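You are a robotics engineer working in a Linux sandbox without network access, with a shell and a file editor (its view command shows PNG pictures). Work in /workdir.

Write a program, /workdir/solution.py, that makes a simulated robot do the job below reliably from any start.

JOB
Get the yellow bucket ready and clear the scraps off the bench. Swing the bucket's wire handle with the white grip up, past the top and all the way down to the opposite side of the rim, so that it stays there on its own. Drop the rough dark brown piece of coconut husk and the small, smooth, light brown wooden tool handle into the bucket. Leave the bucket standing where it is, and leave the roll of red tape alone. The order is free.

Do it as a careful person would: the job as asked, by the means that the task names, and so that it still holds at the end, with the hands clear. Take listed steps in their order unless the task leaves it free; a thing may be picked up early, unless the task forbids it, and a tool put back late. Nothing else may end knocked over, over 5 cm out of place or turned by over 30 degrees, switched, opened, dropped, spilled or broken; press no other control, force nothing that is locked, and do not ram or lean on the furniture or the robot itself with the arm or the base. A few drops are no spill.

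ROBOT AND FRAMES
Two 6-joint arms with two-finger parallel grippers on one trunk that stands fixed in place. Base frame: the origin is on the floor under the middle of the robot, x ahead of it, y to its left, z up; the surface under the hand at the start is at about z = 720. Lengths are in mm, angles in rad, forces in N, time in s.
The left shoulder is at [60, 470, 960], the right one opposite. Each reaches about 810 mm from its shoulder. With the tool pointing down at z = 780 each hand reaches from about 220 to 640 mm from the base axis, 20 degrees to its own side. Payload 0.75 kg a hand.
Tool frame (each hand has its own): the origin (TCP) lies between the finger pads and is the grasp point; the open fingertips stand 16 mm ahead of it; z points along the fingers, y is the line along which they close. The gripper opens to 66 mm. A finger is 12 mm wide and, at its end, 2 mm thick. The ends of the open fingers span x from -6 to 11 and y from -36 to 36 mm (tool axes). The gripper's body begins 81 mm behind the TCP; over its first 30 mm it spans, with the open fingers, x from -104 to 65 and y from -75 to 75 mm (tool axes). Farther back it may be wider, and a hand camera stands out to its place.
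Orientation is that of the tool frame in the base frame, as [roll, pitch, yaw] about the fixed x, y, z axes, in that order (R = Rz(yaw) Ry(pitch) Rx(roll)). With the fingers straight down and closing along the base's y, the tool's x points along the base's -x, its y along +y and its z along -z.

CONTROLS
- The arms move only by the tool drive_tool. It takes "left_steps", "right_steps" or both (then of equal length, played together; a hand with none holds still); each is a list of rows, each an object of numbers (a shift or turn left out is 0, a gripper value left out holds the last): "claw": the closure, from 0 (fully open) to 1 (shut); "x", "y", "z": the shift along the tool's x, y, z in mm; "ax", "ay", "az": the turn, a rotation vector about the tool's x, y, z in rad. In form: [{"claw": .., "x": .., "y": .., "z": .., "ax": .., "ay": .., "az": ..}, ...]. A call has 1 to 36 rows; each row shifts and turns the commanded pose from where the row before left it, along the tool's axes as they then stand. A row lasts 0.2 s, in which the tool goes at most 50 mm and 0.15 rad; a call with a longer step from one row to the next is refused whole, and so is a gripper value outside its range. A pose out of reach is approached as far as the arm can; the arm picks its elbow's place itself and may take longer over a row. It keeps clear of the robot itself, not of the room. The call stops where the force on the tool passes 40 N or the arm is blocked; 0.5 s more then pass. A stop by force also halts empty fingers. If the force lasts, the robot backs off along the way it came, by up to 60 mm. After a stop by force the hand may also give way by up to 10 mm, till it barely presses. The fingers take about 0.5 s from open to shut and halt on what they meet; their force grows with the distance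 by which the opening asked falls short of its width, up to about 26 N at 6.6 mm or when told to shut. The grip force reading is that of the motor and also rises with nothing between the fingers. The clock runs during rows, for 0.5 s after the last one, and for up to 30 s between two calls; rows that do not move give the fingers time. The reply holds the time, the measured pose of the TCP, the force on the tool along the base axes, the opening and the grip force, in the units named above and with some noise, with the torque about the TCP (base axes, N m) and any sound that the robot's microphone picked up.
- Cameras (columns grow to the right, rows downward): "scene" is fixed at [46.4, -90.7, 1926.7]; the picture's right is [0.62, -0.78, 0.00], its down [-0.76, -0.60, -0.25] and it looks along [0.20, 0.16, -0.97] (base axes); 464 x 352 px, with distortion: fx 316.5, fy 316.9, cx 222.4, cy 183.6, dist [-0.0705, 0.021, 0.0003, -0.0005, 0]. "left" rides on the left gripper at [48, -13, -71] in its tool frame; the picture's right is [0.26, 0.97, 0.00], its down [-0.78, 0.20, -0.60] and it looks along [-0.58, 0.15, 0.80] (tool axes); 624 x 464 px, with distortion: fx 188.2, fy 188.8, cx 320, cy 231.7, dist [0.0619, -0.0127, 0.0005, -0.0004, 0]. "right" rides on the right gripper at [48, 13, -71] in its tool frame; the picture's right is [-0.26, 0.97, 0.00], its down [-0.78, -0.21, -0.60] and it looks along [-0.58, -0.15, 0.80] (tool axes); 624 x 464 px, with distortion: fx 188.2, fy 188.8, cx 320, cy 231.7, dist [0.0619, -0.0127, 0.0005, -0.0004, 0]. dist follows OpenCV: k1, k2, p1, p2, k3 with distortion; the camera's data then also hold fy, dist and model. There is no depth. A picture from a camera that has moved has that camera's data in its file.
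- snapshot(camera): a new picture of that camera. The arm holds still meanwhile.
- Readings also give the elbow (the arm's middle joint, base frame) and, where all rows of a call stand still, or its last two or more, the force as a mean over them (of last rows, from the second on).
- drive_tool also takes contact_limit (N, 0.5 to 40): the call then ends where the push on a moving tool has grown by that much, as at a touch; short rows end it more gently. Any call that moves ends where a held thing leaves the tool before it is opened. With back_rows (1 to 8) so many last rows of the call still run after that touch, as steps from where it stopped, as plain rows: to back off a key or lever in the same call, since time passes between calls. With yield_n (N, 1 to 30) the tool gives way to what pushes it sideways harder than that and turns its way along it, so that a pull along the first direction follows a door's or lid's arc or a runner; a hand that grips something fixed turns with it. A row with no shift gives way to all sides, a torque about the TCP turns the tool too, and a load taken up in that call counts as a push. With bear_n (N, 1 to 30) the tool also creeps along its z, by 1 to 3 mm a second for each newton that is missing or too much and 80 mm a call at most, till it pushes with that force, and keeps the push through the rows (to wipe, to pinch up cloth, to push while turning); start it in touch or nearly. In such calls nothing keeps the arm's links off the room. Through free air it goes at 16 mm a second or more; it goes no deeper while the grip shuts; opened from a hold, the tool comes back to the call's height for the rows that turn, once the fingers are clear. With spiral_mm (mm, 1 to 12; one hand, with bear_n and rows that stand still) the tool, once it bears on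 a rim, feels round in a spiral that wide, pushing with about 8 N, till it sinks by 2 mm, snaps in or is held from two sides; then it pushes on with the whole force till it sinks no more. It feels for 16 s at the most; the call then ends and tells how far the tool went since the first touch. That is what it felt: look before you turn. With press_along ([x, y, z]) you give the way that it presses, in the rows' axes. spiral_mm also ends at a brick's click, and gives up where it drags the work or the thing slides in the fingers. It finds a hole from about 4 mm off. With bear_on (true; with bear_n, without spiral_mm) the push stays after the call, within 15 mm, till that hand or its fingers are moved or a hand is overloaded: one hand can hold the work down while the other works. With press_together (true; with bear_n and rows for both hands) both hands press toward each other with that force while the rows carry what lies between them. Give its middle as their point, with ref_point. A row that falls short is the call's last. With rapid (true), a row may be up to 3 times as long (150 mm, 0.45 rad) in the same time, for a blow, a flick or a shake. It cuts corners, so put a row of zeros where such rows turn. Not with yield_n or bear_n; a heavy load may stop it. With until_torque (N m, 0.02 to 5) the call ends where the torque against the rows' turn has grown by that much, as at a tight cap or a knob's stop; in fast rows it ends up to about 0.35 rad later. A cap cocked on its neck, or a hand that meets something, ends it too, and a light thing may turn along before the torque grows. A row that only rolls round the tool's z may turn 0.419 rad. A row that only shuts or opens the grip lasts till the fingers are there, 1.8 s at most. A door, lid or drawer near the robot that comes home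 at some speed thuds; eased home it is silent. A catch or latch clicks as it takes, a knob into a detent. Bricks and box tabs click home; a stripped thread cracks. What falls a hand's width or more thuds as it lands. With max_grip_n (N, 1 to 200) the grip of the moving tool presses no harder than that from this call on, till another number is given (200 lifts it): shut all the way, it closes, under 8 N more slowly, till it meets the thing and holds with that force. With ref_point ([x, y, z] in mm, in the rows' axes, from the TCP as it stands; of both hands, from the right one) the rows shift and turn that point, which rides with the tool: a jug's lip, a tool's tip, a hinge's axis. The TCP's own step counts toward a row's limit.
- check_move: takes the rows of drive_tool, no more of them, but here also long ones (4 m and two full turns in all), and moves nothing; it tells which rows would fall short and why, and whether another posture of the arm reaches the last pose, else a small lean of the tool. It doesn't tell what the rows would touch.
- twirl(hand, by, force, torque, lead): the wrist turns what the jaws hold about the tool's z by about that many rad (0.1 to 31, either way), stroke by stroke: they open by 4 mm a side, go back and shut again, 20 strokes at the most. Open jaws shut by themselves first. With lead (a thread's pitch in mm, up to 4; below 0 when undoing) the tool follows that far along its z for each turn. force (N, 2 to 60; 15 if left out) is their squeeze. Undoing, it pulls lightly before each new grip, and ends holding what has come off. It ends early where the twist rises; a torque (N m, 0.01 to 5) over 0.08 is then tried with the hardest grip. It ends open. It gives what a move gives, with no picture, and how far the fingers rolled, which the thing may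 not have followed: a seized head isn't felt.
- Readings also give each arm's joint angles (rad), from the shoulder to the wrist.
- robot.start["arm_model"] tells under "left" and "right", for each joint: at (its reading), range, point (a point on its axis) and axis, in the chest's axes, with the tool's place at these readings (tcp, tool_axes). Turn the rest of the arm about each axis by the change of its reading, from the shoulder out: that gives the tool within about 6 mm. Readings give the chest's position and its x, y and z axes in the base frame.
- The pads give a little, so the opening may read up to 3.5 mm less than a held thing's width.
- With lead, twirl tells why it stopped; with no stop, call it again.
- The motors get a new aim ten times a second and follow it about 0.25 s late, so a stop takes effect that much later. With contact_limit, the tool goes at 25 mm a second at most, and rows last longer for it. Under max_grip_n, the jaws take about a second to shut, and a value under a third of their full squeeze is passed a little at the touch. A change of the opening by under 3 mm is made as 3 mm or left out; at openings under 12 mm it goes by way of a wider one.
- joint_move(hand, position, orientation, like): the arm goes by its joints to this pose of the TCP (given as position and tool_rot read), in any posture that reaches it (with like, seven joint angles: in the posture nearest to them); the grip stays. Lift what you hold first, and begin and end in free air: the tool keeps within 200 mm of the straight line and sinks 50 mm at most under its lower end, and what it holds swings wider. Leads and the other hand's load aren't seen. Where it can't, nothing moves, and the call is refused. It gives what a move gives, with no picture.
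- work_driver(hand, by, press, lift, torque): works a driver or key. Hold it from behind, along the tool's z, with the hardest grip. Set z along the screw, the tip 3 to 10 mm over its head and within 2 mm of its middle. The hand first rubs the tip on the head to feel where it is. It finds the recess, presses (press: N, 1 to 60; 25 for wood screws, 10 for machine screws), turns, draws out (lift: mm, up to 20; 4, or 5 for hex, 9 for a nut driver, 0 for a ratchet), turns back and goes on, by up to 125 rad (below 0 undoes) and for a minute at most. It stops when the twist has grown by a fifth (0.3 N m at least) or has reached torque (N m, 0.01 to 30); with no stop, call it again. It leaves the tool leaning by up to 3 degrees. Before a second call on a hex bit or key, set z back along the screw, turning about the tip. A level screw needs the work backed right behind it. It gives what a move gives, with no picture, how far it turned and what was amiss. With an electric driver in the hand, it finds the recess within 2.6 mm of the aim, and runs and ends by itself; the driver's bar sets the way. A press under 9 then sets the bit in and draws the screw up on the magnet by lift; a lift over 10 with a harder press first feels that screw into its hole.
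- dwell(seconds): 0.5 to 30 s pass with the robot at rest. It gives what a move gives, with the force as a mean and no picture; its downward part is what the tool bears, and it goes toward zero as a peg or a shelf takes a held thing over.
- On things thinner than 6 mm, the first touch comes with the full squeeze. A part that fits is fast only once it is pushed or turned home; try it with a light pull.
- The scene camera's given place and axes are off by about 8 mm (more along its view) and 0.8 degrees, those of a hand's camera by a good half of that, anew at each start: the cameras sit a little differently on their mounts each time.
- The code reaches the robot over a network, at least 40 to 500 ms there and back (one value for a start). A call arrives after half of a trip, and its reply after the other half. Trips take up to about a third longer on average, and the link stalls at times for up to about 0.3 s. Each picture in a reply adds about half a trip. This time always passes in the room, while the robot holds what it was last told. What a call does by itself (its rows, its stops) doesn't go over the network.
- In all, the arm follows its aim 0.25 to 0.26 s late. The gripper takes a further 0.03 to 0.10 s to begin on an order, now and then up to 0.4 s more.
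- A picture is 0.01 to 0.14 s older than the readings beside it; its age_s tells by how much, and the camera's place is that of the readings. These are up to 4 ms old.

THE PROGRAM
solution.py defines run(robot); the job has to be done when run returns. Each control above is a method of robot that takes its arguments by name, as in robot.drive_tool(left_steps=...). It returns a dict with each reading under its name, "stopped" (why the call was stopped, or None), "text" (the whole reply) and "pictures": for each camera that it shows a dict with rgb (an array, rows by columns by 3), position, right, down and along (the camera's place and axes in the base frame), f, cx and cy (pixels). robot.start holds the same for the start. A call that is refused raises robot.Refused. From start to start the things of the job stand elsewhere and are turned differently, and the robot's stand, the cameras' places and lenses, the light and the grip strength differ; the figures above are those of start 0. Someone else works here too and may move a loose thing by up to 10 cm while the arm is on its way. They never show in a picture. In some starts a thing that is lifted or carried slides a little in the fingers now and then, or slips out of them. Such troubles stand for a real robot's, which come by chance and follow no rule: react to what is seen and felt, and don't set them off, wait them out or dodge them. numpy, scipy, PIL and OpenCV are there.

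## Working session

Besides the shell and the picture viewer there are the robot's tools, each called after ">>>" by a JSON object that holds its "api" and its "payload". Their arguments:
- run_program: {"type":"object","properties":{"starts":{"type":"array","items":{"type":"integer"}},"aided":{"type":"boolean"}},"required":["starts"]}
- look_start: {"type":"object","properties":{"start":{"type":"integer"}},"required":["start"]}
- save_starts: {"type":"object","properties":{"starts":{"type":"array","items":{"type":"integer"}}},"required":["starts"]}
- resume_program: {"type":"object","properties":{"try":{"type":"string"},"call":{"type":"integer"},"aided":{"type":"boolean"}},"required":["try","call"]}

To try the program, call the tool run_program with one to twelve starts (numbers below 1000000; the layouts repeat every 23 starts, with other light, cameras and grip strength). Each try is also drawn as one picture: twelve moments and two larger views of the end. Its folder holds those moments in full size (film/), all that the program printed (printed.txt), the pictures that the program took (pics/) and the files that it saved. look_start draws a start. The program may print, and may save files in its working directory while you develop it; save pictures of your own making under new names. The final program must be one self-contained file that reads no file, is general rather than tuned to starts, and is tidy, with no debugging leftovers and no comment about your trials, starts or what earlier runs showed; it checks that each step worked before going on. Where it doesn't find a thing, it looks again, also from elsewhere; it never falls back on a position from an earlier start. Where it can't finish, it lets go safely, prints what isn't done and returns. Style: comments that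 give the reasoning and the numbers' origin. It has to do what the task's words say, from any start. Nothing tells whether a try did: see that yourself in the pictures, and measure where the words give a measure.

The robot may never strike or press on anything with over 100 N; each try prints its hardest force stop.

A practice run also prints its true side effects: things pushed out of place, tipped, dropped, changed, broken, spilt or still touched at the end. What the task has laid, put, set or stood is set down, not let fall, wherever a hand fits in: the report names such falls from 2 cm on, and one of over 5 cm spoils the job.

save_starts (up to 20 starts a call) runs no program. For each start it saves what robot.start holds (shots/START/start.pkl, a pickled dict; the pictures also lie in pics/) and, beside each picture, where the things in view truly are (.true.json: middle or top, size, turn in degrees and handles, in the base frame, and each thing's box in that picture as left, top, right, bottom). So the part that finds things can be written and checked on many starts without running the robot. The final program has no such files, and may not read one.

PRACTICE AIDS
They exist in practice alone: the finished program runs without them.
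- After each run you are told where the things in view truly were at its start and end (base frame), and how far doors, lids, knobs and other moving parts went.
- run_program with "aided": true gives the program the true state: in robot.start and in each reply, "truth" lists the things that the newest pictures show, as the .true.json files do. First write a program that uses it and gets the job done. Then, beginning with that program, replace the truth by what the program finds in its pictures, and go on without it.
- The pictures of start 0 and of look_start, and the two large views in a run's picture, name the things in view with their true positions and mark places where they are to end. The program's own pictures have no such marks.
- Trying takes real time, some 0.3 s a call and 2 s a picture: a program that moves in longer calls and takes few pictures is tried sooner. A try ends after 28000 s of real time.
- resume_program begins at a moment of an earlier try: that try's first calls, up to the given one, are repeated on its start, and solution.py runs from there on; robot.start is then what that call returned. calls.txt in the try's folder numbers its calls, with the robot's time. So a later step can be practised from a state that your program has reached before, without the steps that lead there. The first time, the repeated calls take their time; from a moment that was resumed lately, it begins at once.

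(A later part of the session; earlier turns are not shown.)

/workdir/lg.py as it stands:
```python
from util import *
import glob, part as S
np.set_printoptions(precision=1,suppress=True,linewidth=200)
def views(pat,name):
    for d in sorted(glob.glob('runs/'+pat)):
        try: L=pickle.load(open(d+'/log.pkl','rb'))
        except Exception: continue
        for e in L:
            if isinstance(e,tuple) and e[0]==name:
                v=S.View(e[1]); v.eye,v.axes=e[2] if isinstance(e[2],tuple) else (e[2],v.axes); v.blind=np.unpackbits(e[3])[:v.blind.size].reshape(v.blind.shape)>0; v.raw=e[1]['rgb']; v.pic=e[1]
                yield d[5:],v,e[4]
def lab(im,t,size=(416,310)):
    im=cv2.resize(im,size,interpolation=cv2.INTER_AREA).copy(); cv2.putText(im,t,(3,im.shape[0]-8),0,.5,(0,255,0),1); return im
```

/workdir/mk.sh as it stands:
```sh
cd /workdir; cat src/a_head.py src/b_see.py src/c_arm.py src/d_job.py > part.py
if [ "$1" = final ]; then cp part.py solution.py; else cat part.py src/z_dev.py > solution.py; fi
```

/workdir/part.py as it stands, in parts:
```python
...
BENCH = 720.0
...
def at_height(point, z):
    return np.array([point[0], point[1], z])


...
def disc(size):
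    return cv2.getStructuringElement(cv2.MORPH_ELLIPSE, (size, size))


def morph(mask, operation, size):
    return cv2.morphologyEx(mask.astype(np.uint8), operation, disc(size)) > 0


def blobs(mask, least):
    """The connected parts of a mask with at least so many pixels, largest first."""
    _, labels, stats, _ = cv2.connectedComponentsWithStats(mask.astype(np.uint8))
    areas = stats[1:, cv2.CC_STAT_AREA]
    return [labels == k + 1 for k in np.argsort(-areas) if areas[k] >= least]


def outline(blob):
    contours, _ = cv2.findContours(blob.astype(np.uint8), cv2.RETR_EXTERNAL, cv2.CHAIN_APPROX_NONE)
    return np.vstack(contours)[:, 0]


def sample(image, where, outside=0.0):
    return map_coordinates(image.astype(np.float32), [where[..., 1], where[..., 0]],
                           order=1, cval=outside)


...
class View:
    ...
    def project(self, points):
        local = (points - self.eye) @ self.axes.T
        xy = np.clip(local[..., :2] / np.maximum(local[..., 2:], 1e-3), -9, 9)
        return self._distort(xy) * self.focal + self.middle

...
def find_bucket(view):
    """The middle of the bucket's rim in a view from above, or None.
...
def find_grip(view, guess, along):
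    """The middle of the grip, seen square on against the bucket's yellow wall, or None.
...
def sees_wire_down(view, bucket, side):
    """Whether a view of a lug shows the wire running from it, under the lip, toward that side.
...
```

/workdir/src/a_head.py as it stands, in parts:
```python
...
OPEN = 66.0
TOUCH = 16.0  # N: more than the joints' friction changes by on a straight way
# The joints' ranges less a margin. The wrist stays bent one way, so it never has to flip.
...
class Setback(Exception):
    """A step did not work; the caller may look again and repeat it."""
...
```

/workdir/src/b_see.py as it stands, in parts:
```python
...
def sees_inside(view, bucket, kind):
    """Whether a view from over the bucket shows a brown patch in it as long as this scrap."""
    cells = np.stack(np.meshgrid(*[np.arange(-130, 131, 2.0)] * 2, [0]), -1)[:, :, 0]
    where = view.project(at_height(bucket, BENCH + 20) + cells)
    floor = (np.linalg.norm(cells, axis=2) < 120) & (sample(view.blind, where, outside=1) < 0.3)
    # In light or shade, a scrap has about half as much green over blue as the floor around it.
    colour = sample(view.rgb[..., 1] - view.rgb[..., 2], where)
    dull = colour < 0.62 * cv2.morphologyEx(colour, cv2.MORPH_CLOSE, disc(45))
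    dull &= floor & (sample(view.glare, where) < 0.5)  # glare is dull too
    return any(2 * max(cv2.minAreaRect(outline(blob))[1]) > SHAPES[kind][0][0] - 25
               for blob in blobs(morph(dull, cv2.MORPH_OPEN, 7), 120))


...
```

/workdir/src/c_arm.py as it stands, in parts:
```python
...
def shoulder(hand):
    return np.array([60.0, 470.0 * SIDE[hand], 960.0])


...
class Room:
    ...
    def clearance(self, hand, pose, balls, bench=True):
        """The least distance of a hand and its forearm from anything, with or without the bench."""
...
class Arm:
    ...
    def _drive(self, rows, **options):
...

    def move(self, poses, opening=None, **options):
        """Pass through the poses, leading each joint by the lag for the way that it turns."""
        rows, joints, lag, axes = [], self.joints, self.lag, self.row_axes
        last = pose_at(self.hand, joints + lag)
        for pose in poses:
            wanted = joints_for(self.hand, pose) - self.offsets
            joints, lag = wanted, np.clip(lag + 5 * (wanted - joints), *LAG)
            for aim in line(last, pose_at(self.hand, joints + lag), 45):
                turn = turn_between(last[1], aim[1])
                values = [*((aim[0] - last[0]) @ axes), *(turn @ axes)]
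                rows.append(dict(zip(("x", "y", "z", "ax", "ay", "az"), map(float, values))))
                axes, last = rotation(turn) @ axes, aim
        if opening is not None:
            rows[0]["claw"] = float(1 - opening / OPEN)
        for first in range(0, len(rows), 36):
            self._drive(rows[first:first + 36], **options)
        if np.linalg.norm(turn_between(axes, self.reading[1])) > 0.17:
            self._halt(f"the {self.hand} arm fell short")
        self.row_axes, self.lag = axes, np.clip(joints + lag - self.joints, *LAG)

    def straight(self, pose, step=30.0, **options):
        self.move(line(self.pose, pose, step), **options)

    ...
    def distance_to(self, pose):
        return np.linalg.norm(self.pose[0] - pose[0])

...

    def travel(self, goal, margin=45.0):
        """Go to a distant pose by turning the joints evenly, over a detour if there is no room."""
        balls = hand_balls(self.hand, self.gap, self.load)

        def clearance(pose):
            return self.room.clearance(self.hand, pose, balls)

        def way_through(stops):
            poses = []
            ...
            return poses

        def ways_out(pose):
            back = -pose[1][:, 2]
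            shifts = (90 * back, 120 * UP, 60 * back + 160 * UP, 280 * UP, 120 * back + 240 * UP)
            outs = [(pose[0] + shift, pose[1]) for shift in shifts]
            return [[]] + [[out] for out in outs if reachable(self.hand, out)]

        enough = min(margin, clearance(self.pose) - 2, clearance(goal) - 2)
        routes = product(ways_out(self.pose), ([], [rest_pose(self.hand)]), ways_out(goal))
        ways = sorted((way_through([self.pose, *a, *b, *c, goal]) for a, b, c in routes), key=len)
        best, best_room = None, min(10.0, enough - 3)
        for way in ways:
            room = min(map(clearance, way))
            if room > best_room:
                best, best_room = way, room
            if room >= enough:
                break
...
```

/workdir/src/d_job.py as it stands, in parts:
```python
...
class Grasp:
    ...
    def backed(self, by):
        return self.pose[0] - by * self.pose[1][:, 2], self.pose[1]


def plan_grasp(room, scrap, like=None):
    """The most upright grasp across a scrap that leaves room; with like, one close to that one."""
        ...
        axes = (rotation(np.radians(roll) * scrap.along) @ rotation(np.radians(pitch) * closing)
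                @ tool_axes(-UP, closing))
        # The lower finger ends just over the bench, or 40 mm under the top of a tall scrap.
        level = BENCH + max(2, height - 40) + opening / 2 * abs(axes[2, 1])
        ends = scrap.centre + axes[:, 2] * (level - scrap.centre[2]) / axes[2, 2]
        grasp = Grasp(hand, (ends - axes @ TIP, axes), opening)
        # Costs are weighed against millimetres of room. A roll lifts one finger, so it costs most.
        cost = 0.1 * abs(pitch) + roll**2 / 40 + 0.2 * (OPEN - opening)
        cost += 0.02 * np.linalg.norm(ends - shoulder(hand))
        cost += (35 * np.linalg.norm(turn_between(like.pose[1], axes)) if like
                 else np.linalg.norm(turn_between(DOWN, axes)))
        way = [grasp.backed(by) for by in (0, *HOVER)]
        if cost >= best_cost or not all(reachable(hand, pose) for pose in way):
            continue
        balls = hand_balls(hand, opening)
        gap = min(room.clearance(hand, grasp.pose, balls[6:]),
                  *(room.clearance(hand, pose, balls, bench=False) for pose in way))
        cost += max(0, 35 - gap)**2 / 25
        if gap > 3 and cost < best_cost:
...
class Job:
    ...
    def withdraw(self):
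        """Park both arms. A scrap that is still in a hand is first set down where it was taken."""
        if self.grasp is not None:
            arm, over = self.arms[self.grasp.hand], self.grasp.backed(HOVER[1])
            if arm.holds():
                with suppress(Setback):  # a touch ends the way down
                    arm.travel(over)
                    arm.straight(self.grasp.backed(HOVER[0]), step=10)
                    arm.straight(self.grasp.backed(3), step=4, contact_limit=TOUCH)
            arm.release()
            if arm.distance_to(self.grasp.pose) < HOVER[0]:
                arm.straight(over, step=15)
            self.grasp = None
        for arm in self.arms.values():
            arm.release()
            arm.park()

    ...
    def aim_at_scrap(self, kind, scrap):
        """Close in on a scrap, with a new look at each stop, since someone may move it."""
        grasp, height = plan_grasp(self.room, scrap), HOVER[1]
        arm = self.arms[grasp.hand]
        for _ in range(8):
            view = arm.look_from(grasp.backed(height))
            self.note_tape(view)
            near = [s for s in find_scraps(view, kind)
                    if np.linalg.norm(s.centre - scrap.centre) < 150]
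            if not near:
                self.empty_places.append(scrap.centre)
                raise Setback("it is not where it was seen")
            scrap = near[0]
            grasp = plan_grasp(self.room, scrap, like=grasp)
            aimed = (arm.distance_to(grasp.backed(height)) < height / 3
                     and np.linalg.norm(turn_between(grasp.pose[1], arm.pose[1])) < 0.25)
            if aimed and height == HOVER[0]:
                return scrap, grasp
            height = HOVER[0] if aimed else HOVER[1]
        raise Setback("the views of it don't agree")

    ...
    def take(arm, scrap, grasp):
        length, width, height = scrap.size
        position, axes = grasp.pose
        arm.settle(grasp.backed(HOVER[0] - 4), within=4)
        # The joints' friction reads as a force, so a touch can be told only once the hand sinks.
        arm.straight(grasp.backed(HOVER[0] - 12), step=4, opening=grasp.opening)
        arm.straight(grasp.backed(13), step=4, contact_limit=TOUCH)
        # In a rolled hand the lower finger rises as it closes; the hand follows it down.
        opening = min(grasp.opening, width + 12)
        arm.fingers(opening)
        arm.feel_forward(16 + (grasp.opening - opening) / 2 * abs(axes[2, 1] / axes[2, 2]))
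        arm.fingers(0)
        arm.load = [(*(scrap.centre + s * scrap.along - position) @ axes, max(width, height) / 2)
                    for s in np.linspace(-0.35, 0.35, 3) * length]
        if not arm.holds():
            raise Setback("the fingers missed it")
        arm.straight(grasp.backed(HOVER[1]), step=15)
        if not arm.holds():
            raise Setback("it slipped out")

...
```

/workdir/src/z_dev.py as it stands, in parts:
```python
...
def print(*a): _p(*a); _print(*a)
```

View /workdir/pics/z.png

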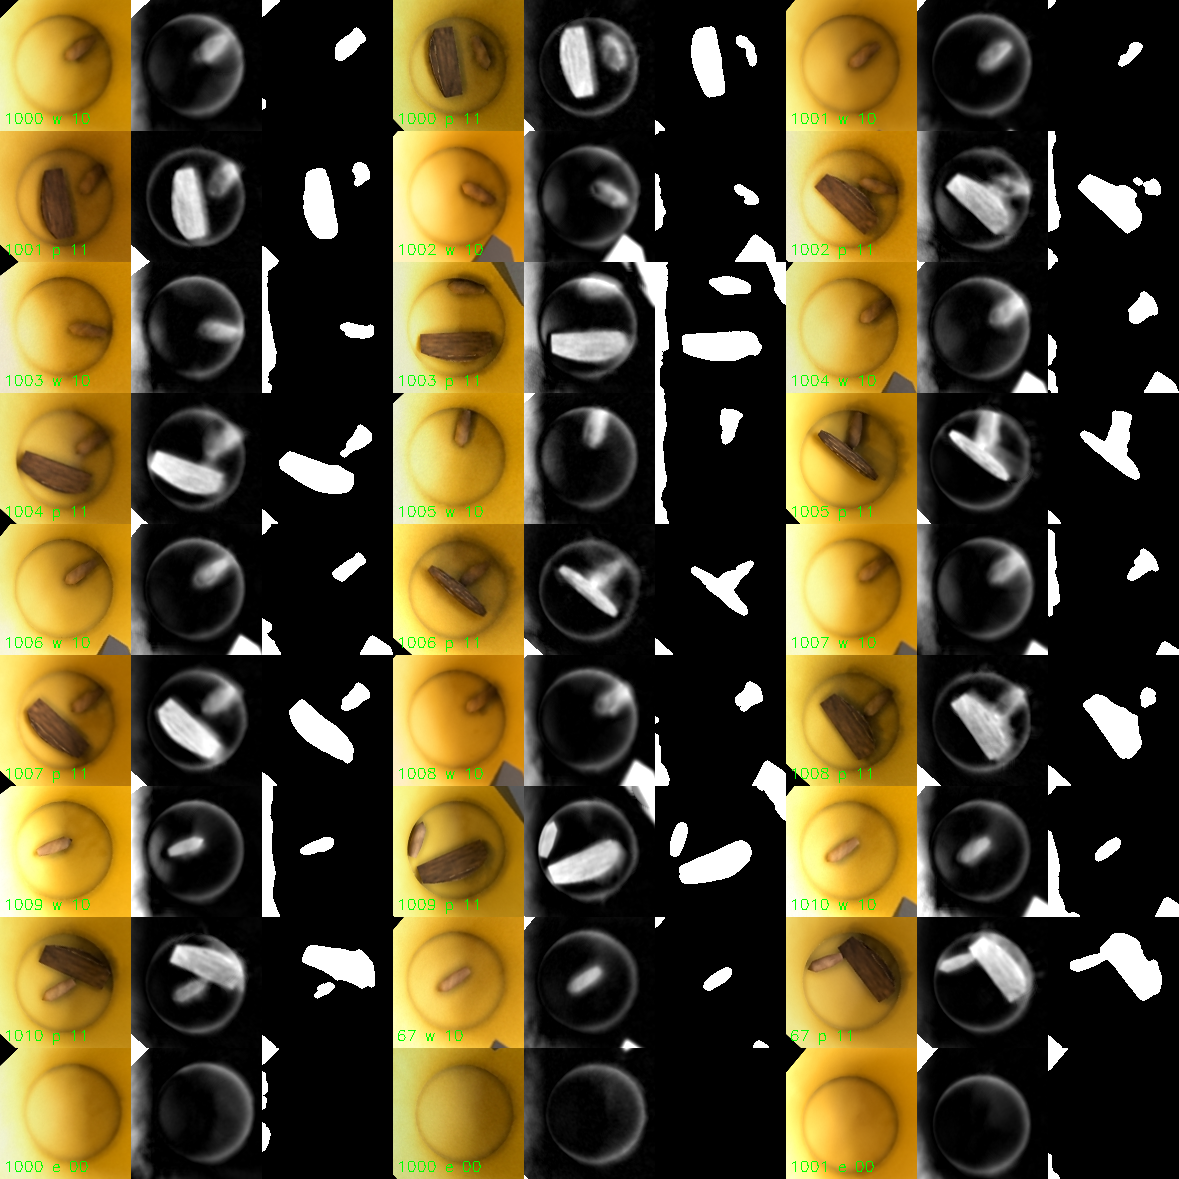

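```bash
cd /workdir && cat > t20.py <<'E'
import sys
from lg import *
from part import *
P=sys.argv[1]
def longest(view,bucket,th=.62):
    cells = np.stack(np.meshgrid(*[np.arange(-130, 131, 2.0)] * 2, [0]), -1)[:, :, 0]
    where = view.project(at_height(bucket, BENCH + 20) + cells)
    floor = (np.linalg.norm(cells, axis=2) < 120) & (sample(view.blind, where, outside=1) < 0.3)
    colour = sample(view.rgb[..., 1] - view.rgb[..., 2], where)
    dull = colour < th * cv2.morphologyEx(colour, cv2.MORPH_CLOSE, disc(45))
    dull &= floor & (sample(view.glare, where) < 0.5)
    return max([0]+[2 * max(cv2.minAreaRect(outline(blob))[1]) for blob in blobs(morph(dull, cv2.MORPH_OPEN, 7), 120)])
B={};S_={'w':[],'p':[],'e':[]}
for run,view,args in views(P,'sees_inside'):
    B[run]=args[0]; S_[args[1][0]].append([longest(view,args[0],t) for t in (.58,.62,.66,.7,.74)])
for i,(run,view,args) in enumerate(views(P,'outline_rays')):
    if i%4==3: S_['e'].append([longest(view,B[run],t) for t in (.58,.62,.66,.7,.74)])
for k,v in S_.items(): v=np.sort(np.array(v),0); print(k,len(v),'\nlow\n',v[:3],'\nhigh\n',v[-3:])
print('grip none',[run for run,v,a in views(P,'find_grip') if find_grip(v,*a) is None])
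print('bucket none',[run for run,v,a in views(P,'find_bucket') if find_bucket(v) is None])
print('wire false',[run for run,v,a in views(P,'sees_wire_down') if not sees_wire_down(v,*a)])
E
python t20.py '01[4-6]*'; grep -c "find_grip None" runs/01[4-6]*/dev.txt | grep -v ":0"
```

```text
w 35 
low
 [[41.1 52.7 60.8 64.  67.6]
 [42.6 56.3 62.5 64.6 70.2]
 [47.4 56.6 62.6 66.5 70.4]] 
high
 [[ 72.7  75.5  77.2  81.   92. ]
 [ 74.   76.   77.8  88.   92.3]
 [ 74.   76.5  78.8  88.2 100.4]]
p 35 
low
 [[121.  122.1 129.  137.4 143.5]
 [138.7 140.1 140.7 142.3 143.6]
 [139.1 140.4 141.1 142.7 144.5]] 
high
 [[158.1 160.6 169.2 169.5 194.3]
 [164.  161.6 187.9 189.  194.6]
 [180.4 186.4 189.1 192.1 200.5]]
e 70 
low
 [[0. 0. 0. 0. 0.]
 [0. 0. 0. 0. 0.]
 [0. 0. 0. 0. 0.]] 
high
 [[  0.    0.    0.   47.5  84.8]
 [  0.    0.    0.   48.3 100.4]
 [  0.    0.    0.   56.2 110.4]]
grip none []
bucket none []
wire false []
```

```bash
cd /workdir && grep -h -E "take|feel" runs/016_start1003/dev.txt | cut -c1-190 | head -60
```

```text
  #76 t114 l settle<take n1 [392.6 270.7 779.6] err [-1.8 -0.6 -2.2] 0.3 F [-10.8, 4.5, 5.4] gap 66.0  
  #77 t115 l take<clear n2 [394.2 266.6 771.9] err [-0.1 -1.4 -2.5] 0.3 F [-7.1, 4.8, 5.7] gap 66.0  
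  #78 t117 l take<clear n7 [393.  254.1 745.5] err [-0.8 -1.7 -1.6] 0.4 F [-10.7, 6.2, 7.4] gap 66.0  
  #79 t118 l fingers<take n1 [392.8 253.3 745.5] err [-0.2 -0.8 -0. ] 0.2 F [-11.2, 6.9, 6.6] gap 36.9  
  #80 t119 l feel_forward<take n1 [392.8 252.8 744.1] err [ 0.  -0.5 -1.4] 0.2 F [-10.3, 5.4, 7.0] gap 36.9  
  #81 t120 l feel_forward<take n1 [393.5 252.1 741.6] err [ 0.7 -0.7 -2.5] 0.2 F [-9.4, 5.1, 8.0] gap 36.9  
  #82 t120 l feel_forward<take n1 [393.1 251.7 740.4] err [-0.4 -0.4 -1.2] 0.0 F [-10.5, 6.2, 7.6] gap 36.9  
  #83 t121 l feel_forward<take n1 [393.3 251.2 739.3] err [ 0.2 -0.5 -1.1] 0.0 F [-11.6, 6.9, 10.4] gap 36.6  
  #84 t122 l feel_forward<take n1 [394.  250.8 739.2] err [ 0.7 -0.4 -0.1] 0.1 F [-13.0, 9.4, 14.0] gap 36.3  
  #85 t122 l feel_forward<take n1 [394.1 249.9 739.3] err [ 0.1 -0.9 -2.4] 0.2 F [4.5, -1.2, -4.6] gap 36.9  
  #86 t124 l fingers<take n1 [394.6 249.7 739.4] err [ 0.5 -0.2  0.1] 0.3 F [5.2, -1.8, 0.1] gap 23.1  
  #87 t126 l take<clear n8 [391.9 299.6 840.2] err [-3.7  0.3 -4.6] 0.6 F [1.9, -0.9, -9.3] gap 23.1  
  #113 t160 r settle<take n1 [ 466.9 -159.8  805.1] err [-1.5 -0.1 -5.1] 0.4 F [-12.4, -7.6, 4.8] gap 66.0  
  #114 t160 r settle<take n1 [ 466.6 -160.9  804.4] err [-1.8 -1.2 -5.9] 0.6 F [1.4, 0.6, -4.8] gap 66.0  
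  #115 t161 r settle<take n1 [ 466.8 -160.7  805.2] err [-1.6 -1.  -5.1] 0.7 F [-2.4, -1.4, -8.6] gap 66.0  
  #116 t162 r settle<take n1 [ 469.4 -159.1  808.9] err [ 1.   0.6 -1.3] 0.2 F [-0.8, 0.2, -9.8] gap 66.0  
  #117 t163 r take<clear n2 [ 471.7 -154.2  810.7] err [3.3 2.7 8. ] 1.5 F [4.3, 2.5, 5.2] gap 66.0  
  #118 t165 r take<clear n10 [ 469.  -150.   792.8] err [ 0.8 -3.3 18.2] 1.1 F [-3.9, -1.0, -3.9] gap 66.0 stopped in row 7 (right hand): the force on the tool changed by as muc 
  #128 t178 r settle<take n1 [ 466.8 -159.6  807.2] err [-0.9  0.3 -3. ] 0.3 F [4.2, 1.9, 6.5] gap 66.0  
  #129 t179 r take<clear n2 [ 465.9 -156.4  799.3] err [-1.9  0.7 -3.5] 0.5 F [-14.2, -10.1, 4.5] gap 66.0  
  #130 t181 r take<clear n7 [ 466.2 -144.8  772. ] err [-1.5  2.1 -2.5] 0.5 F [-13.2, -8.7, 5.8] gap 66.0  
  #131 t182 r fingers<take n1 [ 467.4 -144.1  772.1] err [1.2 0.7 0.1] 0.5 F [-7.0, -5.3, 4.5] gap 39.0  
  #132 t183 r feel_forward<take n1 [ 467.8 -143.7  771.6] err [ 0.4  0.4 -0.5] 0.2 F [-9.1, -7.8, 5.2] gap 39.0  
  #133 t184 r feel_forward<take n1 [ 466.7 -143.3  768.5] err [-1.1  0.4 -3.1] 0.3 F [-12.3, -9.5, 5.9] gap 39.0  
  #134 t184 r feel_forward<take n1 [ 466.3 -143.1  766.9] err [-0.4  0.1 -1.6] 0.1 F [-13.9, -8.7, 6.4] gap 39.0  
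  #135 t185 r feel_forward<take n1 [ 466.6 -142.   765.2] err [ 0.3  1.1 -1.7] 0.1 F [-14.5, -8.9, 5.0] gap 39.0  
  #136 t186 r feel_forward<take n1 [ 466.6 -141.6  763.3] err [ 0.   0.4 -1.9] 0.1 F [-14.3, -8.8, 5.4] gap 39.0  
  #137 t187 r feel_forward<take n1 [ 466.4 -140.5  761.5] err [-0.2  1.1 -1.8] 0.0 F [-13.2, -9.3, 6.8] gap 39.0  
  #138 t187 r feel_forward<take n1 [ 466.7 -140.4  759.4] err [ 0.3  0.1 -2.2] 0.1 F [-14.3, -9.8, 6.6] gap 39.0  
  #139 t188 r feel_forward<take n1 [ 466.5 -139.2  757.8] err [-0.2  1.2 -1.6] 0.0 F [-14.5, -9.3, 5.5] gap 39.0  
  #140 t189 r feel_forward<take n1 [ 466.7 -137.9  756. ] err [ 0.1  1.3 -1.8] 0.1 F [-13.6, -10.2, 6.3] gap 39.0  
  #141 t190 r feel_forward<take n1 [ 466.9 -137.7  754.8] err [ 0.2  0.2 -1.2] 0.0 F [-14.0, -10.2, 6.4] gap 39.0  
  #142 t191 r fingers<take n1 [ 467.1 -137.   754.8] err [0.2 0.7 0. ] 0.2 F [-15.4, -10.8, 6.2] gap 25.2  
  #143 t193 r take<clear n9 [ 466.9 -182.5  865.4] err [-1.1  0.9 -9.6] 0.4 F [6.2, 4.8, -8.3] gap 25.2  
```

```bash
cd /workdir && cat > t21.py <<'E'
import re,glob,numpy as np,sys
np.set_printoptions(precision=1,suppress=True,linewidth=200)
R=[]
num=lambda s:np.array([float(x) for x in re.findall(r'-?\d+\.?\d*',s)])
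for f in sorted(glob.glob(f'runs/{sys.argv[1]}/dev.txt')):
    k=0
    for l in open(f):
        if '> plan_grasp' in l: v=num(l); z=v[3:6]/10; k=0
        if ' take<clear' in l:
            F=num(l.split(' F ')[1])[:3]; e=num(l.split('err')[1])[:3]; k+=1
            if k==1: p0=-z@F; e0=e
            if k==2: R.append([p0,-z@F,-z@F-p0,np.linalg.norm(e-z*(z@e)),z@e])
R=np.array(R); print(len(R)); print(np.percentile(R,[0,5,50,95,100],axis=0))
E
python t21.py '01[3-6]*'
```

```text
85
[[  3.5  -3.3  -7.4   0.  -18.2]
 [  4.5   4.8  -1.1   0.4  -0.5]
 [  7.4   8.5   0.7   1.7   1.8]
 [  9.6  11.    2.9   3.1   3.5]
 [ 11.5  13.8   6.4   3.5   8.3]]
```

```bash
cd /workdir && python - <<'E'
def sub(f,*pairs):
    s=open(f).read()
    for a,b in pairs:
        assert s.count(a)==1,a
        s=s.replace(a,b)
    open(f,'w').write(s)
sub('src/a_head.py',("TOUCH = 16.0  # N: more than the joints' friction changes by on a straight way","TOUCH = 9.0  # N: more than the joints' friction adds to the push while a hand sinks"))
sub('src/b_see.py',("colour < 0.62 *","colour < 0.65 *"))
sub('src/c_arm.py',
('''    def move(self, poses, opening=None, **options):
        """Pass through the poses, leading each joint by the lag for the way that it turns."""
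''','''    def move(self, poses, opening=None, wary=False, **options):
        """Pass through the poses, leading each joint by the lag for the way that it turns.

        A wary move goes row by row and ends at a push against the fingers' ends. The robot's own
        stop at a touch won't do, since friction reads as up to 20 N from the side.
        """
'''),
('''        for first in range(0, len(rows), 36):
            self._drive(rows[first:first + 36], **options)
''','''        count, free = 1 if wary else 36, self.push
        for first in range(0, len(rows), count):
            self._drive(rows[first:first + count], **options)
            if wary and self.push > free + TOUCH:
                raise Setback("the hand met something on its way down")
'''),
('''    def travel(self, goal, margin=45.0):''','''    def travel(self, goal):'''),
('''        enough = min(margin, clearance(self.pose) - 2, clearance(goal) - 2)
''','''        margin = min(45, 10 + self.distance_to(goal) / 5)  # on a short way the hand strays less
        enough = min(margin, clearance(self.pose) - 2, clearance(goal) - 2)
'''))
sub('src/d_job.py',
("arm.straight(self.grasp.backed(3), step=4, contact_limit=TOUCH)","arm.straight(self.grasp.backed(3), step=3, wary=True)"),
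("arm.straight(grasp.backed(13), step=4, contact_limit=TOUCH)","arm.straight(grasp.backed(13), step=4, wary=True)"),
('''        cost += 0.02 * np.linalg.norm(ends - shoulder(hand))
''','''        cost += 0.02 * np.linalg.norm(ends - shoulder(hand))
        cost += 15 * max(0, -axes[2, 0])  # a camera on the hand's low side has a poor view
'''),
('''            scrap = near[0]
            grasp = plan_grasp''','''            # Where an end is hidden, the earlier view tells the middle better.
            slide = (near[0].centre - scrap.centre) @ near[0].along
            scrap = near[0]
            if not scrap.whole and abs(slide) < scrap.size[0] / 4:
                scrap.centre = scrap.centre - slide * scrap.along
            grasp = plan_grasp'''))
E
sh mk.sh; grep -E "find_scraps|plan_grasp|Setback" runs/016_start1002/dev.txt | cut -c1-200
```

```text
 > find_scraps [(([397.6, 142.6, 732.5]), 87, 25, (0.9), True)] 0.0s
 > plan_grasp ('left', ([397.9, 147.7, 735.2]), ([-0.2, -4.1, -9.1]), ([-10. , 0.6, -0. ]), 66.0) 0.1s
 > find_scraps [(([393.9, 150.9, 732.5]), 88, 25, (1.0), True)] 0.0s
 > plan_grasp ('left', ([394.1, 156. , 735.2]), ([-0.1, -4.1, -9.1]), ([-10. , 0.3, -0. ]), 66.0) 0.1s
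 > find_scraps [] 0.0s
Setback in dropping the wooden tool handle into the bucket: it is not where it was seen
 > find_scraps [(([447.1, 117.8, 732.5]), 89, 25, (1.1), True)] 0.0s
 > plan_grasp ('left', ([446.3, 126.5, 738.5]), ([ 1.3, -5.9, -8. ]), ([-9.8, 0.2, -1.7]), 66.0) 0.1s
 > find_scraps [(([444.1, 129.4, 732.5]), 85, 25, (1.5), True)] 0.0s
 > plan_grasp ('left', ([443.8, 138.1, 738.5]), ([ 0.9, -6. , -8. ]), ([-9.8, 0.9, -1.7]), 66.0) 0.1s
 > find_scraps [(([443.9, 130.2, 732.5]), 83, 25, (1.9), True)] 0.0s
 > plan_grasp ('left', ([443.9, 139. , 738.5]), ([ 0.7, -6. , -8. ]), ([-9.8, 1.2, -1.7]), 66.0) 0.1s
 > find_scraps [] 0.0s
 > find_scraps [(([ 398.5, -262.5, 748. ]), 168, 27, (2.8), False), (([ 400.8, -268.6, 733.5]), 166, 56, (3.3), False)] 0.0s
 > find_scraps [(([ 437.7, -247.9, 748. ]), -178, 27, (0.8), True), (([ 440. , -245.7, 733.5]), -178, 56, (3.4), True)] 0.1s
 > plan_grasp ('right', ([ 439.8, -247.8, 751. ]), ([ 5.9, 0.2, -8.1]), ([-0.3, 10. , -0. ]), 66.0) 0.1s
 > find_scraps [(([ 445.2, -252.9, 748. ]), -180, 27, (1.6), True)] 0.0s
 > plan_grasp ('right', ([ 447.3, -252.9, 751. ]), ([ 5.9, 0. , -8.1]), ([-0.1, 10. , -0. ]), 66.0) 0.1s
 > find_scraps [(([ 466.4, -255.3, 748. ]), -179, 27, (2.6), False)] 0.0s
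 > plan_grasp ('right', ([ 468.6, -255.2, 751. ]), ([ 5.9, 0.1, -8.1]), ([-0.2, 10. , -0. ]), 66.0) 0.0s
 > find_scraps [(([ 445.7, -252.9, 748. ]), -180, 27, (1.9), False), (([ 461.7, -253.6, 733.5]), -180, 56, (3.2), False)] 0.0s
 > plan_grasp ('right', ([ 447.9, -252.9, 751. ]), ([ 5.9, 0. , -8.1]), ([-0.1, 10. , 0. ]), 66.0) 0.1s
 > find_scraps [(([ 468. , -255.2, 748. ]), -180, 27, (2.6), False)] 0.0s
 > plan_grasp ('right', ([ 470.1, -255.2, 751. ]), ([ 5.9, 0. , -8.1]), ([-0.1, 10. , -0. ]), 66.0) 0.0s
 > find_scraps [(([ 446.7, -252.5, 748. ]), -179, 27, (1.9), False), (([ 462.7, -252.8, 733.5]), -180, 56, (3.3), False)] 0.0s
 > plan_grasp ('right', ([ 448.8, -252.5, 751. ]), ([ 5.9, 0.1, -8.1]), ([-0.1, 10. , 0. ]), 66.0) 0.0s
 > find_scraps [(([ 471.1, -255.6, 748. ]), 180, 27, (2.8), False)] 0.0s
 > plan_grasp ('right', ([ 473.2, -255.6, 751. ]), ([ 5.9, -0. , -8.1]), ([ 0., 10., -0.]), 66.0) 0.0s
 > find_scraps [(([ 446.1, -253. , 748. ]), -180, 27, (1.9), False), (([ 462.1, -253.7, 733.5]), -180, 56, (3.2), False)] 0.0s
 > plan_grasp ('right', ([ 448.3, -253. , 751. ]), ([ 5.9, 0. , -8.1]), ([-0.1, 10. , 0. ]), 66.0) 0.1s
 > find_scraps [(([ 463.3, -255.3, 748. ]), -179, 27, (2.2), True)] 0.0s
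 > plan_grasp ('right', ([ 465.4, -255.3, 751. ]), ([ 5.9, 0.1, -8.1]), ([-0.1, 10. , 0. ]), 66.0) 0.1s
Setback in dropping the piece of coconut husk into the bucket: the views of it don't agree
 > find_scraps [(([ 398.9, -262.8, 748. ]), 170, 27, (3.0), False)] 0.0s
 > find_scraps [(([ 436.8, -248.1, 748. ]), -178, 27, (0.8), True), (([ 439.1, -245.9, 733.5]), -178, 56, (3.3), True)] 0.0s
 > plan_grasp ('right', ([ 439. , -248.1, 751. ]), ([ 5.9, 0.2, -8.1]), ([-0.3, 10. , 0. ]), 66.0) 0.1s
 > find_scraps [(([ 445.6, -252.9, 748. ]), -180, 27, (1.6), True)] 0.0s
 > plan_grasp ('right', ([ 447.8, -252.9, 751. ]), ([ 5.9, 0. , -8.1]), ([-0., 10., 0.]), 66.0) 0.1s
 > find_scraps [(([ 463.5, -255.3, 748. ]), -179, 27, (2.5), False)] 0.0s
 > plan_grasp ('right', ([ 465.7, -255.3, 751. ]), ([ 5.9, 0.1, -8.1]), ([-0.2, 10. , -0. ]), 66.0) 0.1s
 > find_scraps [] 0.0s
```

```bash
cd /workdir && python - <<'E'
s=open('src/d_job.py').read()
a=s[s.index("            # Where an end is hidden"):s.index("            grasp = plan_grasp(self.room, scrap, like=grasp)")]
b='''            # Slanting views differ on where its middle lies lengthwise, so they meet halfway.
            slide = (near[0].centre - scrap.centre) @ near[0].along
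            scrap = near[0]
            if abs(slide) < scrap.size[0] / 4:
                scrap.centre = scrap.centre - slide / 2 * scrap.along
'''
open('src/d_job.py','w').write(s.replace(a,b))
E
sh mk.sh
```

```text
(no output)
```

>>> {"api": "run_program", "payload": {"starts": [2000,2001,2002,2003,2004,2005,2006,2007,2008,2009,2010,2011]}}

```text
start 2000: the program ran to its end; ended at 266 s after 156 calls; force stops 0; side effects: none; picture: runs/017_start2000/film.png
truly, at the start (base frame, mm): bucket handle middle [260.0, 12.0, 958.0], turned to 93.0 degrees (shut 93.0, open -93.0); piece of coconut husk middle [382.0, -290.0, 748.0], turned -95.0 degrees; bucket middle [392.0, 13.0, 852.0], turned -90.0 degrees; loose wooden handle middle [342.0, 195.0, 732.0], turned -90.0 degrees; insulating tape middle [272.0, -387.0, 729.0], turned -90.0 degrees
truly, at the end (base frame, mm): bucket handle middle [524.0, 13.0, 958.0], turned to -93.0 degrees (shut 93.0, open -93.0); piece of coconut husk middle [353.0, 36.0, 737.0], turned 47.0 degrees; bucket middle [391.0, 13.0, 852.0], turned -90.0 degrees; loose wooden handle middle [416.0, -10.0, 736.0], turned 148.0 degrees; insulating tape middle [272.0, -387.0, 729.0], turned -90.0 degrees
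truly, parts that move: bucket handle turns from 93 (shut) to -93 (open) degrees: 93 at the start, -93 to 93 on the way, -93 at the end; tape drawer slides from 0 (shut) to 260 (open) mm: 0 at the start, 0 to 0 on the way, 0 at the end; tool drawer slides from 0 (shut) to 260 (open) mm: 0 at the start, 0 to 0 on the way, 0 at the end
All done.

start 2001: the program ran to its end; ended at 238 s after 155 calls; force stops 0; side effects: none; picture: runs/017_start2001/film.png
truly, at the start (base frame, mm): bucket handle middle [310.0, -38.0, 958.0], turned to 93.0 degrees (shut 93.0, open -93.0); piece of coconut husk middle [244.0, -290.0, 748.0], turned 111.0 degrees; bucket middle [442.0, -37.0, 852.0], turned -90.0 degrees; loose wooden handle middle [392.0, 145.0, 732.0], turned -90.0 degrees; insulating tape middle [322.0, -437.0, 729.0], turned -90.0 degrees
truly, at the end (base frame, mm): bucket handle middle [575.0, -38.0, 958.0], turned to -93.0 degrees (shut 93.0, open -93.0); piece of coconut husk middle [445.0, -61.0, 737.0], turned 169.0 degrees; bucket middle [442.0, -38.0, 852.0], turned -90.0 degrees; loose wooden handle middle [485.0, -23.0, 736.0], turned 160.0 degrees; insulating tape middle [322.0, -437.0, 729.0], turned -90.0 degrees
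truly, parts that move: bucket handle turns from 93 (shut) to -93 (open) degrees: 93 at the start, -93 to 93 on the way, -93 at the end; tool drawer slides from 0 (shut) to 260 (open) mm: 0 at the start, 0 to 0 on the way, 0 at the end
All done.

start 2002: the program ran to its end; ended at 236 s after 155 calls; force stops 0; side effects: none; picture: runs/017_start2002/film.png
truly, at the start (base frame, mm): bucket handle middle [260.0, 12.0, 958.0], turned to 93.0 degrees (shut 93.0, open -93.0); piece of coconut husk middle [308.0, -209.0, 748.0], turned 123.0 degrees; bucket middle [392.0, 13.0, 852.0], turned -90.0 degrees; loose wooden handle middle [342.0, 195.0, 732.0], turned -90.0 degrees; insulating tape middle [272.0, -387.0, 729.0], turned -90.0 degrees
truly, at the end (base frame, mm): bucket handle middle [524.0, 13.0, 958.0], turned to -93.0 degrees (shut 93.0, open -93.0); piece of coconut husk middle [366.0, 33.0, 752.0], turned -155.0 degrees; bucket middle [391.0, 13.0, 852.0], turned -90.0 degrees; loose wooden handle middle [360.0, -65.0, 736.0], turned -21.0 degrees; insulating tape middle [272.0, -387.0, 729.0], turned -90.0 degrees
truly, parts that move: bucket handle turns from 93 (shut) to -93 (open) degrees: 93 at the start, -93 to 93 on the way, -93 at the end; tape drawer slides from 0 (shut) to 260 (open) mm: 0 at the start, 0 to 0 on the way, 0 at the end
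All done.

start 2003: the program ran to its end; ended at 231 s after 156 calls; force stops 0; side effects: none; picture: runs/017_start2003/film.png
truly, at the start (base frame, mm): bucket handle middle [260.0, 12.0, 958.0], turned to 93.0 degrees (shut 93.0, open -93.0); piece of coconut husk middle [408.0, -339.0, 748.0], turned 99.0 degrees; bucket middle [392.0, 13.0, 852.0], turned -90.0 degrees; loose wooden handle middle [342.0, 195.0, 732.0], turned -90.0 degrees; insulating tape middle [272.0, -387.0, 729.0], turned -90.0 degrees
truly, at the end (base frame, mm): bucket handle middle [522.0, 16.0, 958.0], turned to -93.0 degrees (shut 93.0, open -93.0); piece of coconut husk middle [373.0, 25.0, 737.0], turned -172.0 degrees; bucket middle [389.0, 14.0, 852.0], turned -89.0 degrees; loose wooden handle middle [378.0, -48.0, 736.0], turned -17.0 degrees; insulating tape middle [272.0, -387.0, 729.0], turned -90.0 degrees
truly, parts that move: bucket handle turns from 93 (shut) to -93 (open) degrees: 93 at the start, -93 to 93 on the way, -93 at the end; tape drawer slides from 0 (shut) to 260 (open) mm: 0 at the start, 0 to 0 on the way, 0 at the end
All done.

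start 2004: the program ran to its end; ended at 260 s after 155 calls; force stops 0; side effects: none; picture: runs/017_start2004/film.png
truly, at the start (base frame, mm): bucket handle middle [260.0, 12.0, 958.0], turned to 93.0 degrees (shut 93.0, open -93.0); piece of coconut husk middle [379.0, -367.0, 748.0], turned 114.0 degrees; bucket middle [393.0, 12.0, 852.0], turned -90.0 degrees; loose wooden handle middle [343.0, 195.0, 732.0], turned -90.0 degrees
truly, at the end (base frame, mm): bucket handle middle [523.0, 14.0, 958.0], turned to -93.0 degrees (shut 93.0, open -93.0); piece of coconut husk middle [374.0, 39.0, 737.0], turned -142.0 degrees; bucket middle [391.0, 13.0, 852.0], turned -89.0 degrees; loose wooden handle middle [456.0, 31.0, 736.0], turned -99.0 degrees; insulating tape middle [272.0, -388.0, 729.0], turned -90.0 degrees
truly, parts that move: bucket handle turns from 93 (shut) to -93 (open) degrees: 93 at the start, -93 to 93 on the way, -93 at the end; tape drawer slides from 0 (shut) to 260 (open) mm: 0 at the start, 0 to 0 on the way, 0 at the end
All done.

start 2005: the program ran to its end; ended at 226 s after 153 calls; force stops 0; side effects: none; picture: runs/017_start2005/film.png
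truly, at the start (base frame, mm): bucket handle middle [310.0, 62.0, 958.0], turned to 93.0 degrees (shut 93.0, open -93.0); piece of coconut husk middle [454.0, -235.0, 748.0], turned 171.0 degrees; bucket middle [442.0, 63.0, 852.0], turned -90.0 degrees; loose wooden handle middle [392.0, 245.0, 732.0], turned -90.0 degrees; insulating tape middle [322.0, -337.0, 729.0], turned -90.0 degrees
truly, at the end (base frame, mm): bucket handle middle [574.0, 64.0, 958.0], turned to -93.0 degrees (shut 93.0, open -93.0); piece of coconut husk middle [463.0, 89.0, 737.0], turned 162.0 degrees; bucket middle [441.0, 63.0, 852.0], turned -90.0 degrees; loose wooden handle middle [473.0, 11.0, 736.0], turned 147.0 degrees; insulating tape middle [322.0, -337.0, 729.0], turned -90.0 degrees
truly, parts that move: bucket handle turns from 93 (shut) to -93 (open) degrees: 93 at the start, -93 to 93 on the way, -93 at the end; tape drawer slides from 0 (shut) to 260 (open) mm: 0 at the start, 0 to 0 on the way, 0 at the end; tool drawer slides from 0 (shut) to 260 (open) mm: 0 at the start, 0 to 0 on the way, 0 at the end
All done.

start 2006: the program ran to its end; ended at 218 s after 154 calls; force stops 0; side effects: none; picture: runs/017_start2006/film.png
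truly, at the start (base frame, mm): bucket handle middle [310.0, -38.0, 958.0], turned to 93.0 degrees (shut 93.0, open -93.0); piece of coconut husk middle [449.0, -414.0, 748.0], turned 127.0 degrees; bucket middle [442.0, -38.0, 852.0], turned -90.0 degrees; loose wooden handle middle [393.0, 145.0, 732.0], turned -90.0 degrees
truly, at the end (base frame, mm): bucket handle middle [574.0, -38.0, 958.0], turned to -93.0 degrees (shut 93.0, open -93.0); piece of coconut husk middle [414.0, -18.0, 737.0], turned -104.0 degrees; bucket middle [441.0, -38.0, 852.0], turned -90.0 degrees; loose wooden handle middle [499.0, -77.0, 736.0], turned -156.0 degrees; insulating tape middle [322.0, -438.0, 729.0], turned -90.0 degrees
truly, parts that move: bucket handle turns from 93 (shut) to -93 (open) degrees: 93 at the start, -93 to 93 on the way, -93 at the end; tape drawer slides from 0 (shut) to 260 (open) mm: 0 at the start, 0 to 0 on the way, 0 at the end; tool drawer slides from 0 (shut) to 260 (open) mm: 0 at the start, 0 to 0 on the way, 0 at the end
All done.

start 2007: the program ran to its end; ended at 274 s after 156 calls; force stops 0; side effects: none; picture: runs/017_start2007/film.png
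truly, at the start (base frame, mm): bucket handle middle [260.0, 12.0, 958.0], turned to 93.0 degrees (shut 93.0, open -93.0); piece of coconut husk middle [414.0, -198.0, 748.0], turned 41.0 degrees; bucket middle [392.0, 13.0, 852.0], turned -90.0 degrees; loose wooden handle middle [342.0, 195.0, 732.0], turned -90.0 degrees; insulating tape middle [272.0, -387.0, 729.0], turned -90.0 degrees
truly, at the end (base frame, mm): bucket handle middle [523.0, 13.0, 958.0], turned to -93.0 degrees (shut 93.0, open -93.0); piece of coconut husk middle [398.0, 28.0, 752.0], turned -99.0 degrees; bucket middle [391.0, 13.0, 852.0], turned -90.0 degrees; loose wooden handle middle [424.0, 50.0, 736.0], turned -98.0 degrees; insulating tape middle [272.0, -387.0, 729.0], turned -90.0 degrees
truly, parts that move: bucket handle turns from 93 (shut) to -93 (open) degrees: 93 at the start, -93 to 93 on the way, -93 at the end; tape drawer slides from 0 (shut) to 260 (open) mm: 0 at the start, 0 to 0 on the way, 0 at the end
All done.

start 2008: the program ran to its end; ended at 257 s after 176 calls; force stops 0; side effects: none; picture: runs/017_start2008/film.png
truly, at the start (base frame, mm): bucket handle middle [260.0, -38.0, 958.0], turned to 93.0 degrees (shut 93.0, open -93.0); piece of coconut husk middle [392.0, -415.0, 748.0], turned -173.0 degrees; bucket middle [392.0, -37.0, 852.0], turned -90.0 degrees; loose wooden handle middle [342.0, 145.0, 732.0], turned -90.0 degrees
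truly, at the end (base frame, mm): bucket handle middle [522.0, -40.0, 958.0], turned to -93.0 degrees (shut 93.0, open -93.0); piece of coconut husk middle [368.0, -51.0, 752.0], turned -142.0 degrees; bucket middle [389.0, -38.0, 852.0], turned -91.0 degrees; loose wooden handle middle [438.0, -66.0, 736.0], turned 147.0 degrees; insulating tape middle [272.0, -437.0, 729.0], turned -90.0 degrees
truly, parts that move: bucket handle turns from 93 (shut) to -93 (open) degrees: 93 at the start, -93 to 93 on the way, -93 at the end; tape drawer slides from 0 (shut) to 260 (open) mm: 0 at the start, 0 to 0 on the way, 0 at the end; tool drawer slides from 0 (shut) to 260 (open) mm: 0 at the start, 0 to 0 on the way, 0 at the end
Setback in dropping the wooden tool handle into the bucket: it is not where it was seen
All done.

start 2009: the program ran to its end; ended at 212 s after 156 calls; force stops 0; side effects: none; picture: runs/017_start2009/film.png
truly, at the start (base frame, mm): bucket handle middle [260.0, 12.0, 958.0], turned to 93.0 degrees (shut 93.0, open -93.0); piece of coconut husk middle [407.0, -328.0, 748.0], turned 2.0 degrees; bucket middle [392.0, 13.0, 852.0], turned -90.0 degrees; loose wooden handle middle [342.0, 195.0, 732.0], turned -90.0 degrees; insulating tape middle [272.0, -387.0, 729.0], turned -90.0 degrees
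truly, at the end (base frame, mm): bucket handle middle [523.0, 15.0, 958.0], turned to -93.0 degrees (shut 93.0, open -93.0); piece of coconut husk middle [356.0, 19.0, 737.0], turned 81.0 degrees; bucket middle [390.0, 13.0, 852.0], turned -89.0 degrees; loose wooden handle middle [452.0, 46.0, 736.0], turned -93.0 degrees; insulating tape middle [272.0, -387.0, 729.0], turned -90.0 degrees
truly, parts that move: bucket handle turns from 93 (shut) to -93 (open) degrees: 93 at the start, -93 to 93 on the way, -93 at the end; tape drawer slides from 0 (shut) to 260 (open) mm: 0 at the start, 0 to 0 on the way, 0 at the end
All done.

start 2010: the program ran to its end; ended at 227 s after 162 calls; force stops 0; side effects: none; picture: runs/017_start2010/film.png
truly, at the start (base frame, mm): bucket handle middle [260.0, 12.0, 958.0], turned to 93.0 degrees (shut 93.0, open -93.0); piece of coconut husk middle [314.0, -211.0, 748.0], turned -152.0 degrees; bucket middle [392.0, 13.0, 852.0], turned -90.0 degrees; loose wooden handle middle [342.0, 195.0, 732.0], turned -90.0 degrees; insulating tape middle [272.0, -387.0, 729.0], turned -90.0 degrees
truly, at the end (base frame, mm): bucket handle middle [523.0, 14.0, 958.0], turned to -93.0 degrees (shut 93.0, open -93.0); piece of coconut husk middle [358.0, 39.0, 737.0], turned -137.0 degrees; bucket middle [390.0, 13.0, 852.0], turned -89.0 degrees; loose wooden handle middle [395.0, -32.0, 736.0], turned 145.0 degrees; insulating tape middle [272.0, -387.0, 729.0], turned -90.0 degrees
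truly, parts that move: bucket handle turns from 93 (shut) to -93 (open) degrees: 93 at the start, -93 to 93 on the way, -93 at the end; tool drawer slides from 0 (shut) to 260 (open) mm: 0 at the start, 0 to 0 on the way, 0 at the end; tape drawer slides from 0 (shut) to 260 (open) mm: 0 at the start, 0 to 0 on the way, 0 at the end
All done.

start 2011: the program ran to its end; ended at 217 s after 160 calls; force stops 0; side effects: none; picture: runs/017_start2011/film.png
truly, at the start (base frame, mm): bucket handle middle [260.0, 12.0, 958.0], turned to 93.0 degrees (shut 93.0, open -93.0); piece of coconut husk middle [282.0, -220.0, 748.0], turned -150.0 degrees; bucket middle [392.0, 13.0, 852.0], turned -90.0 degrees; loose wooden handle middle [342.0, 195.0, 732.0], turned -90.0 degrees; insulating tape middle [272.0, -387.0, 729.0], turned -90.0 degrees
truly, at the end (base frame, mm): bucket handle middle [523.0, 13.0, 958.0], turned to -93.0 degrees (shut 93.0, open -93.0); piece of coconut husk middle [422.0, -27.0, 737.0], turned -140.0 degrees; bucket middle [391.0, 12.0, 852.0], turned -90.0 degrees; loose wooden handle middle [385.0, 62.0, 736.0], turned 159.0 degrees; insulating tape middle [272.0, -387.0, 729.0], turned -90.0 degrees
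truly, parts that move: bucket handle turns from 93 (shut) to -93 (open) degrees: 93 at the start, -93 to 93 on the way, -93 at the end; tape drawer slides from 0 (shut) to 260 (open) mm: 0 at the start, 0 to 0 on the way, 0 at the end; tool drawer slides from 0 (shut) to 260 (open) mm: 0 at the start, 0 to 0 on the way, 0 at the end
All done.
```

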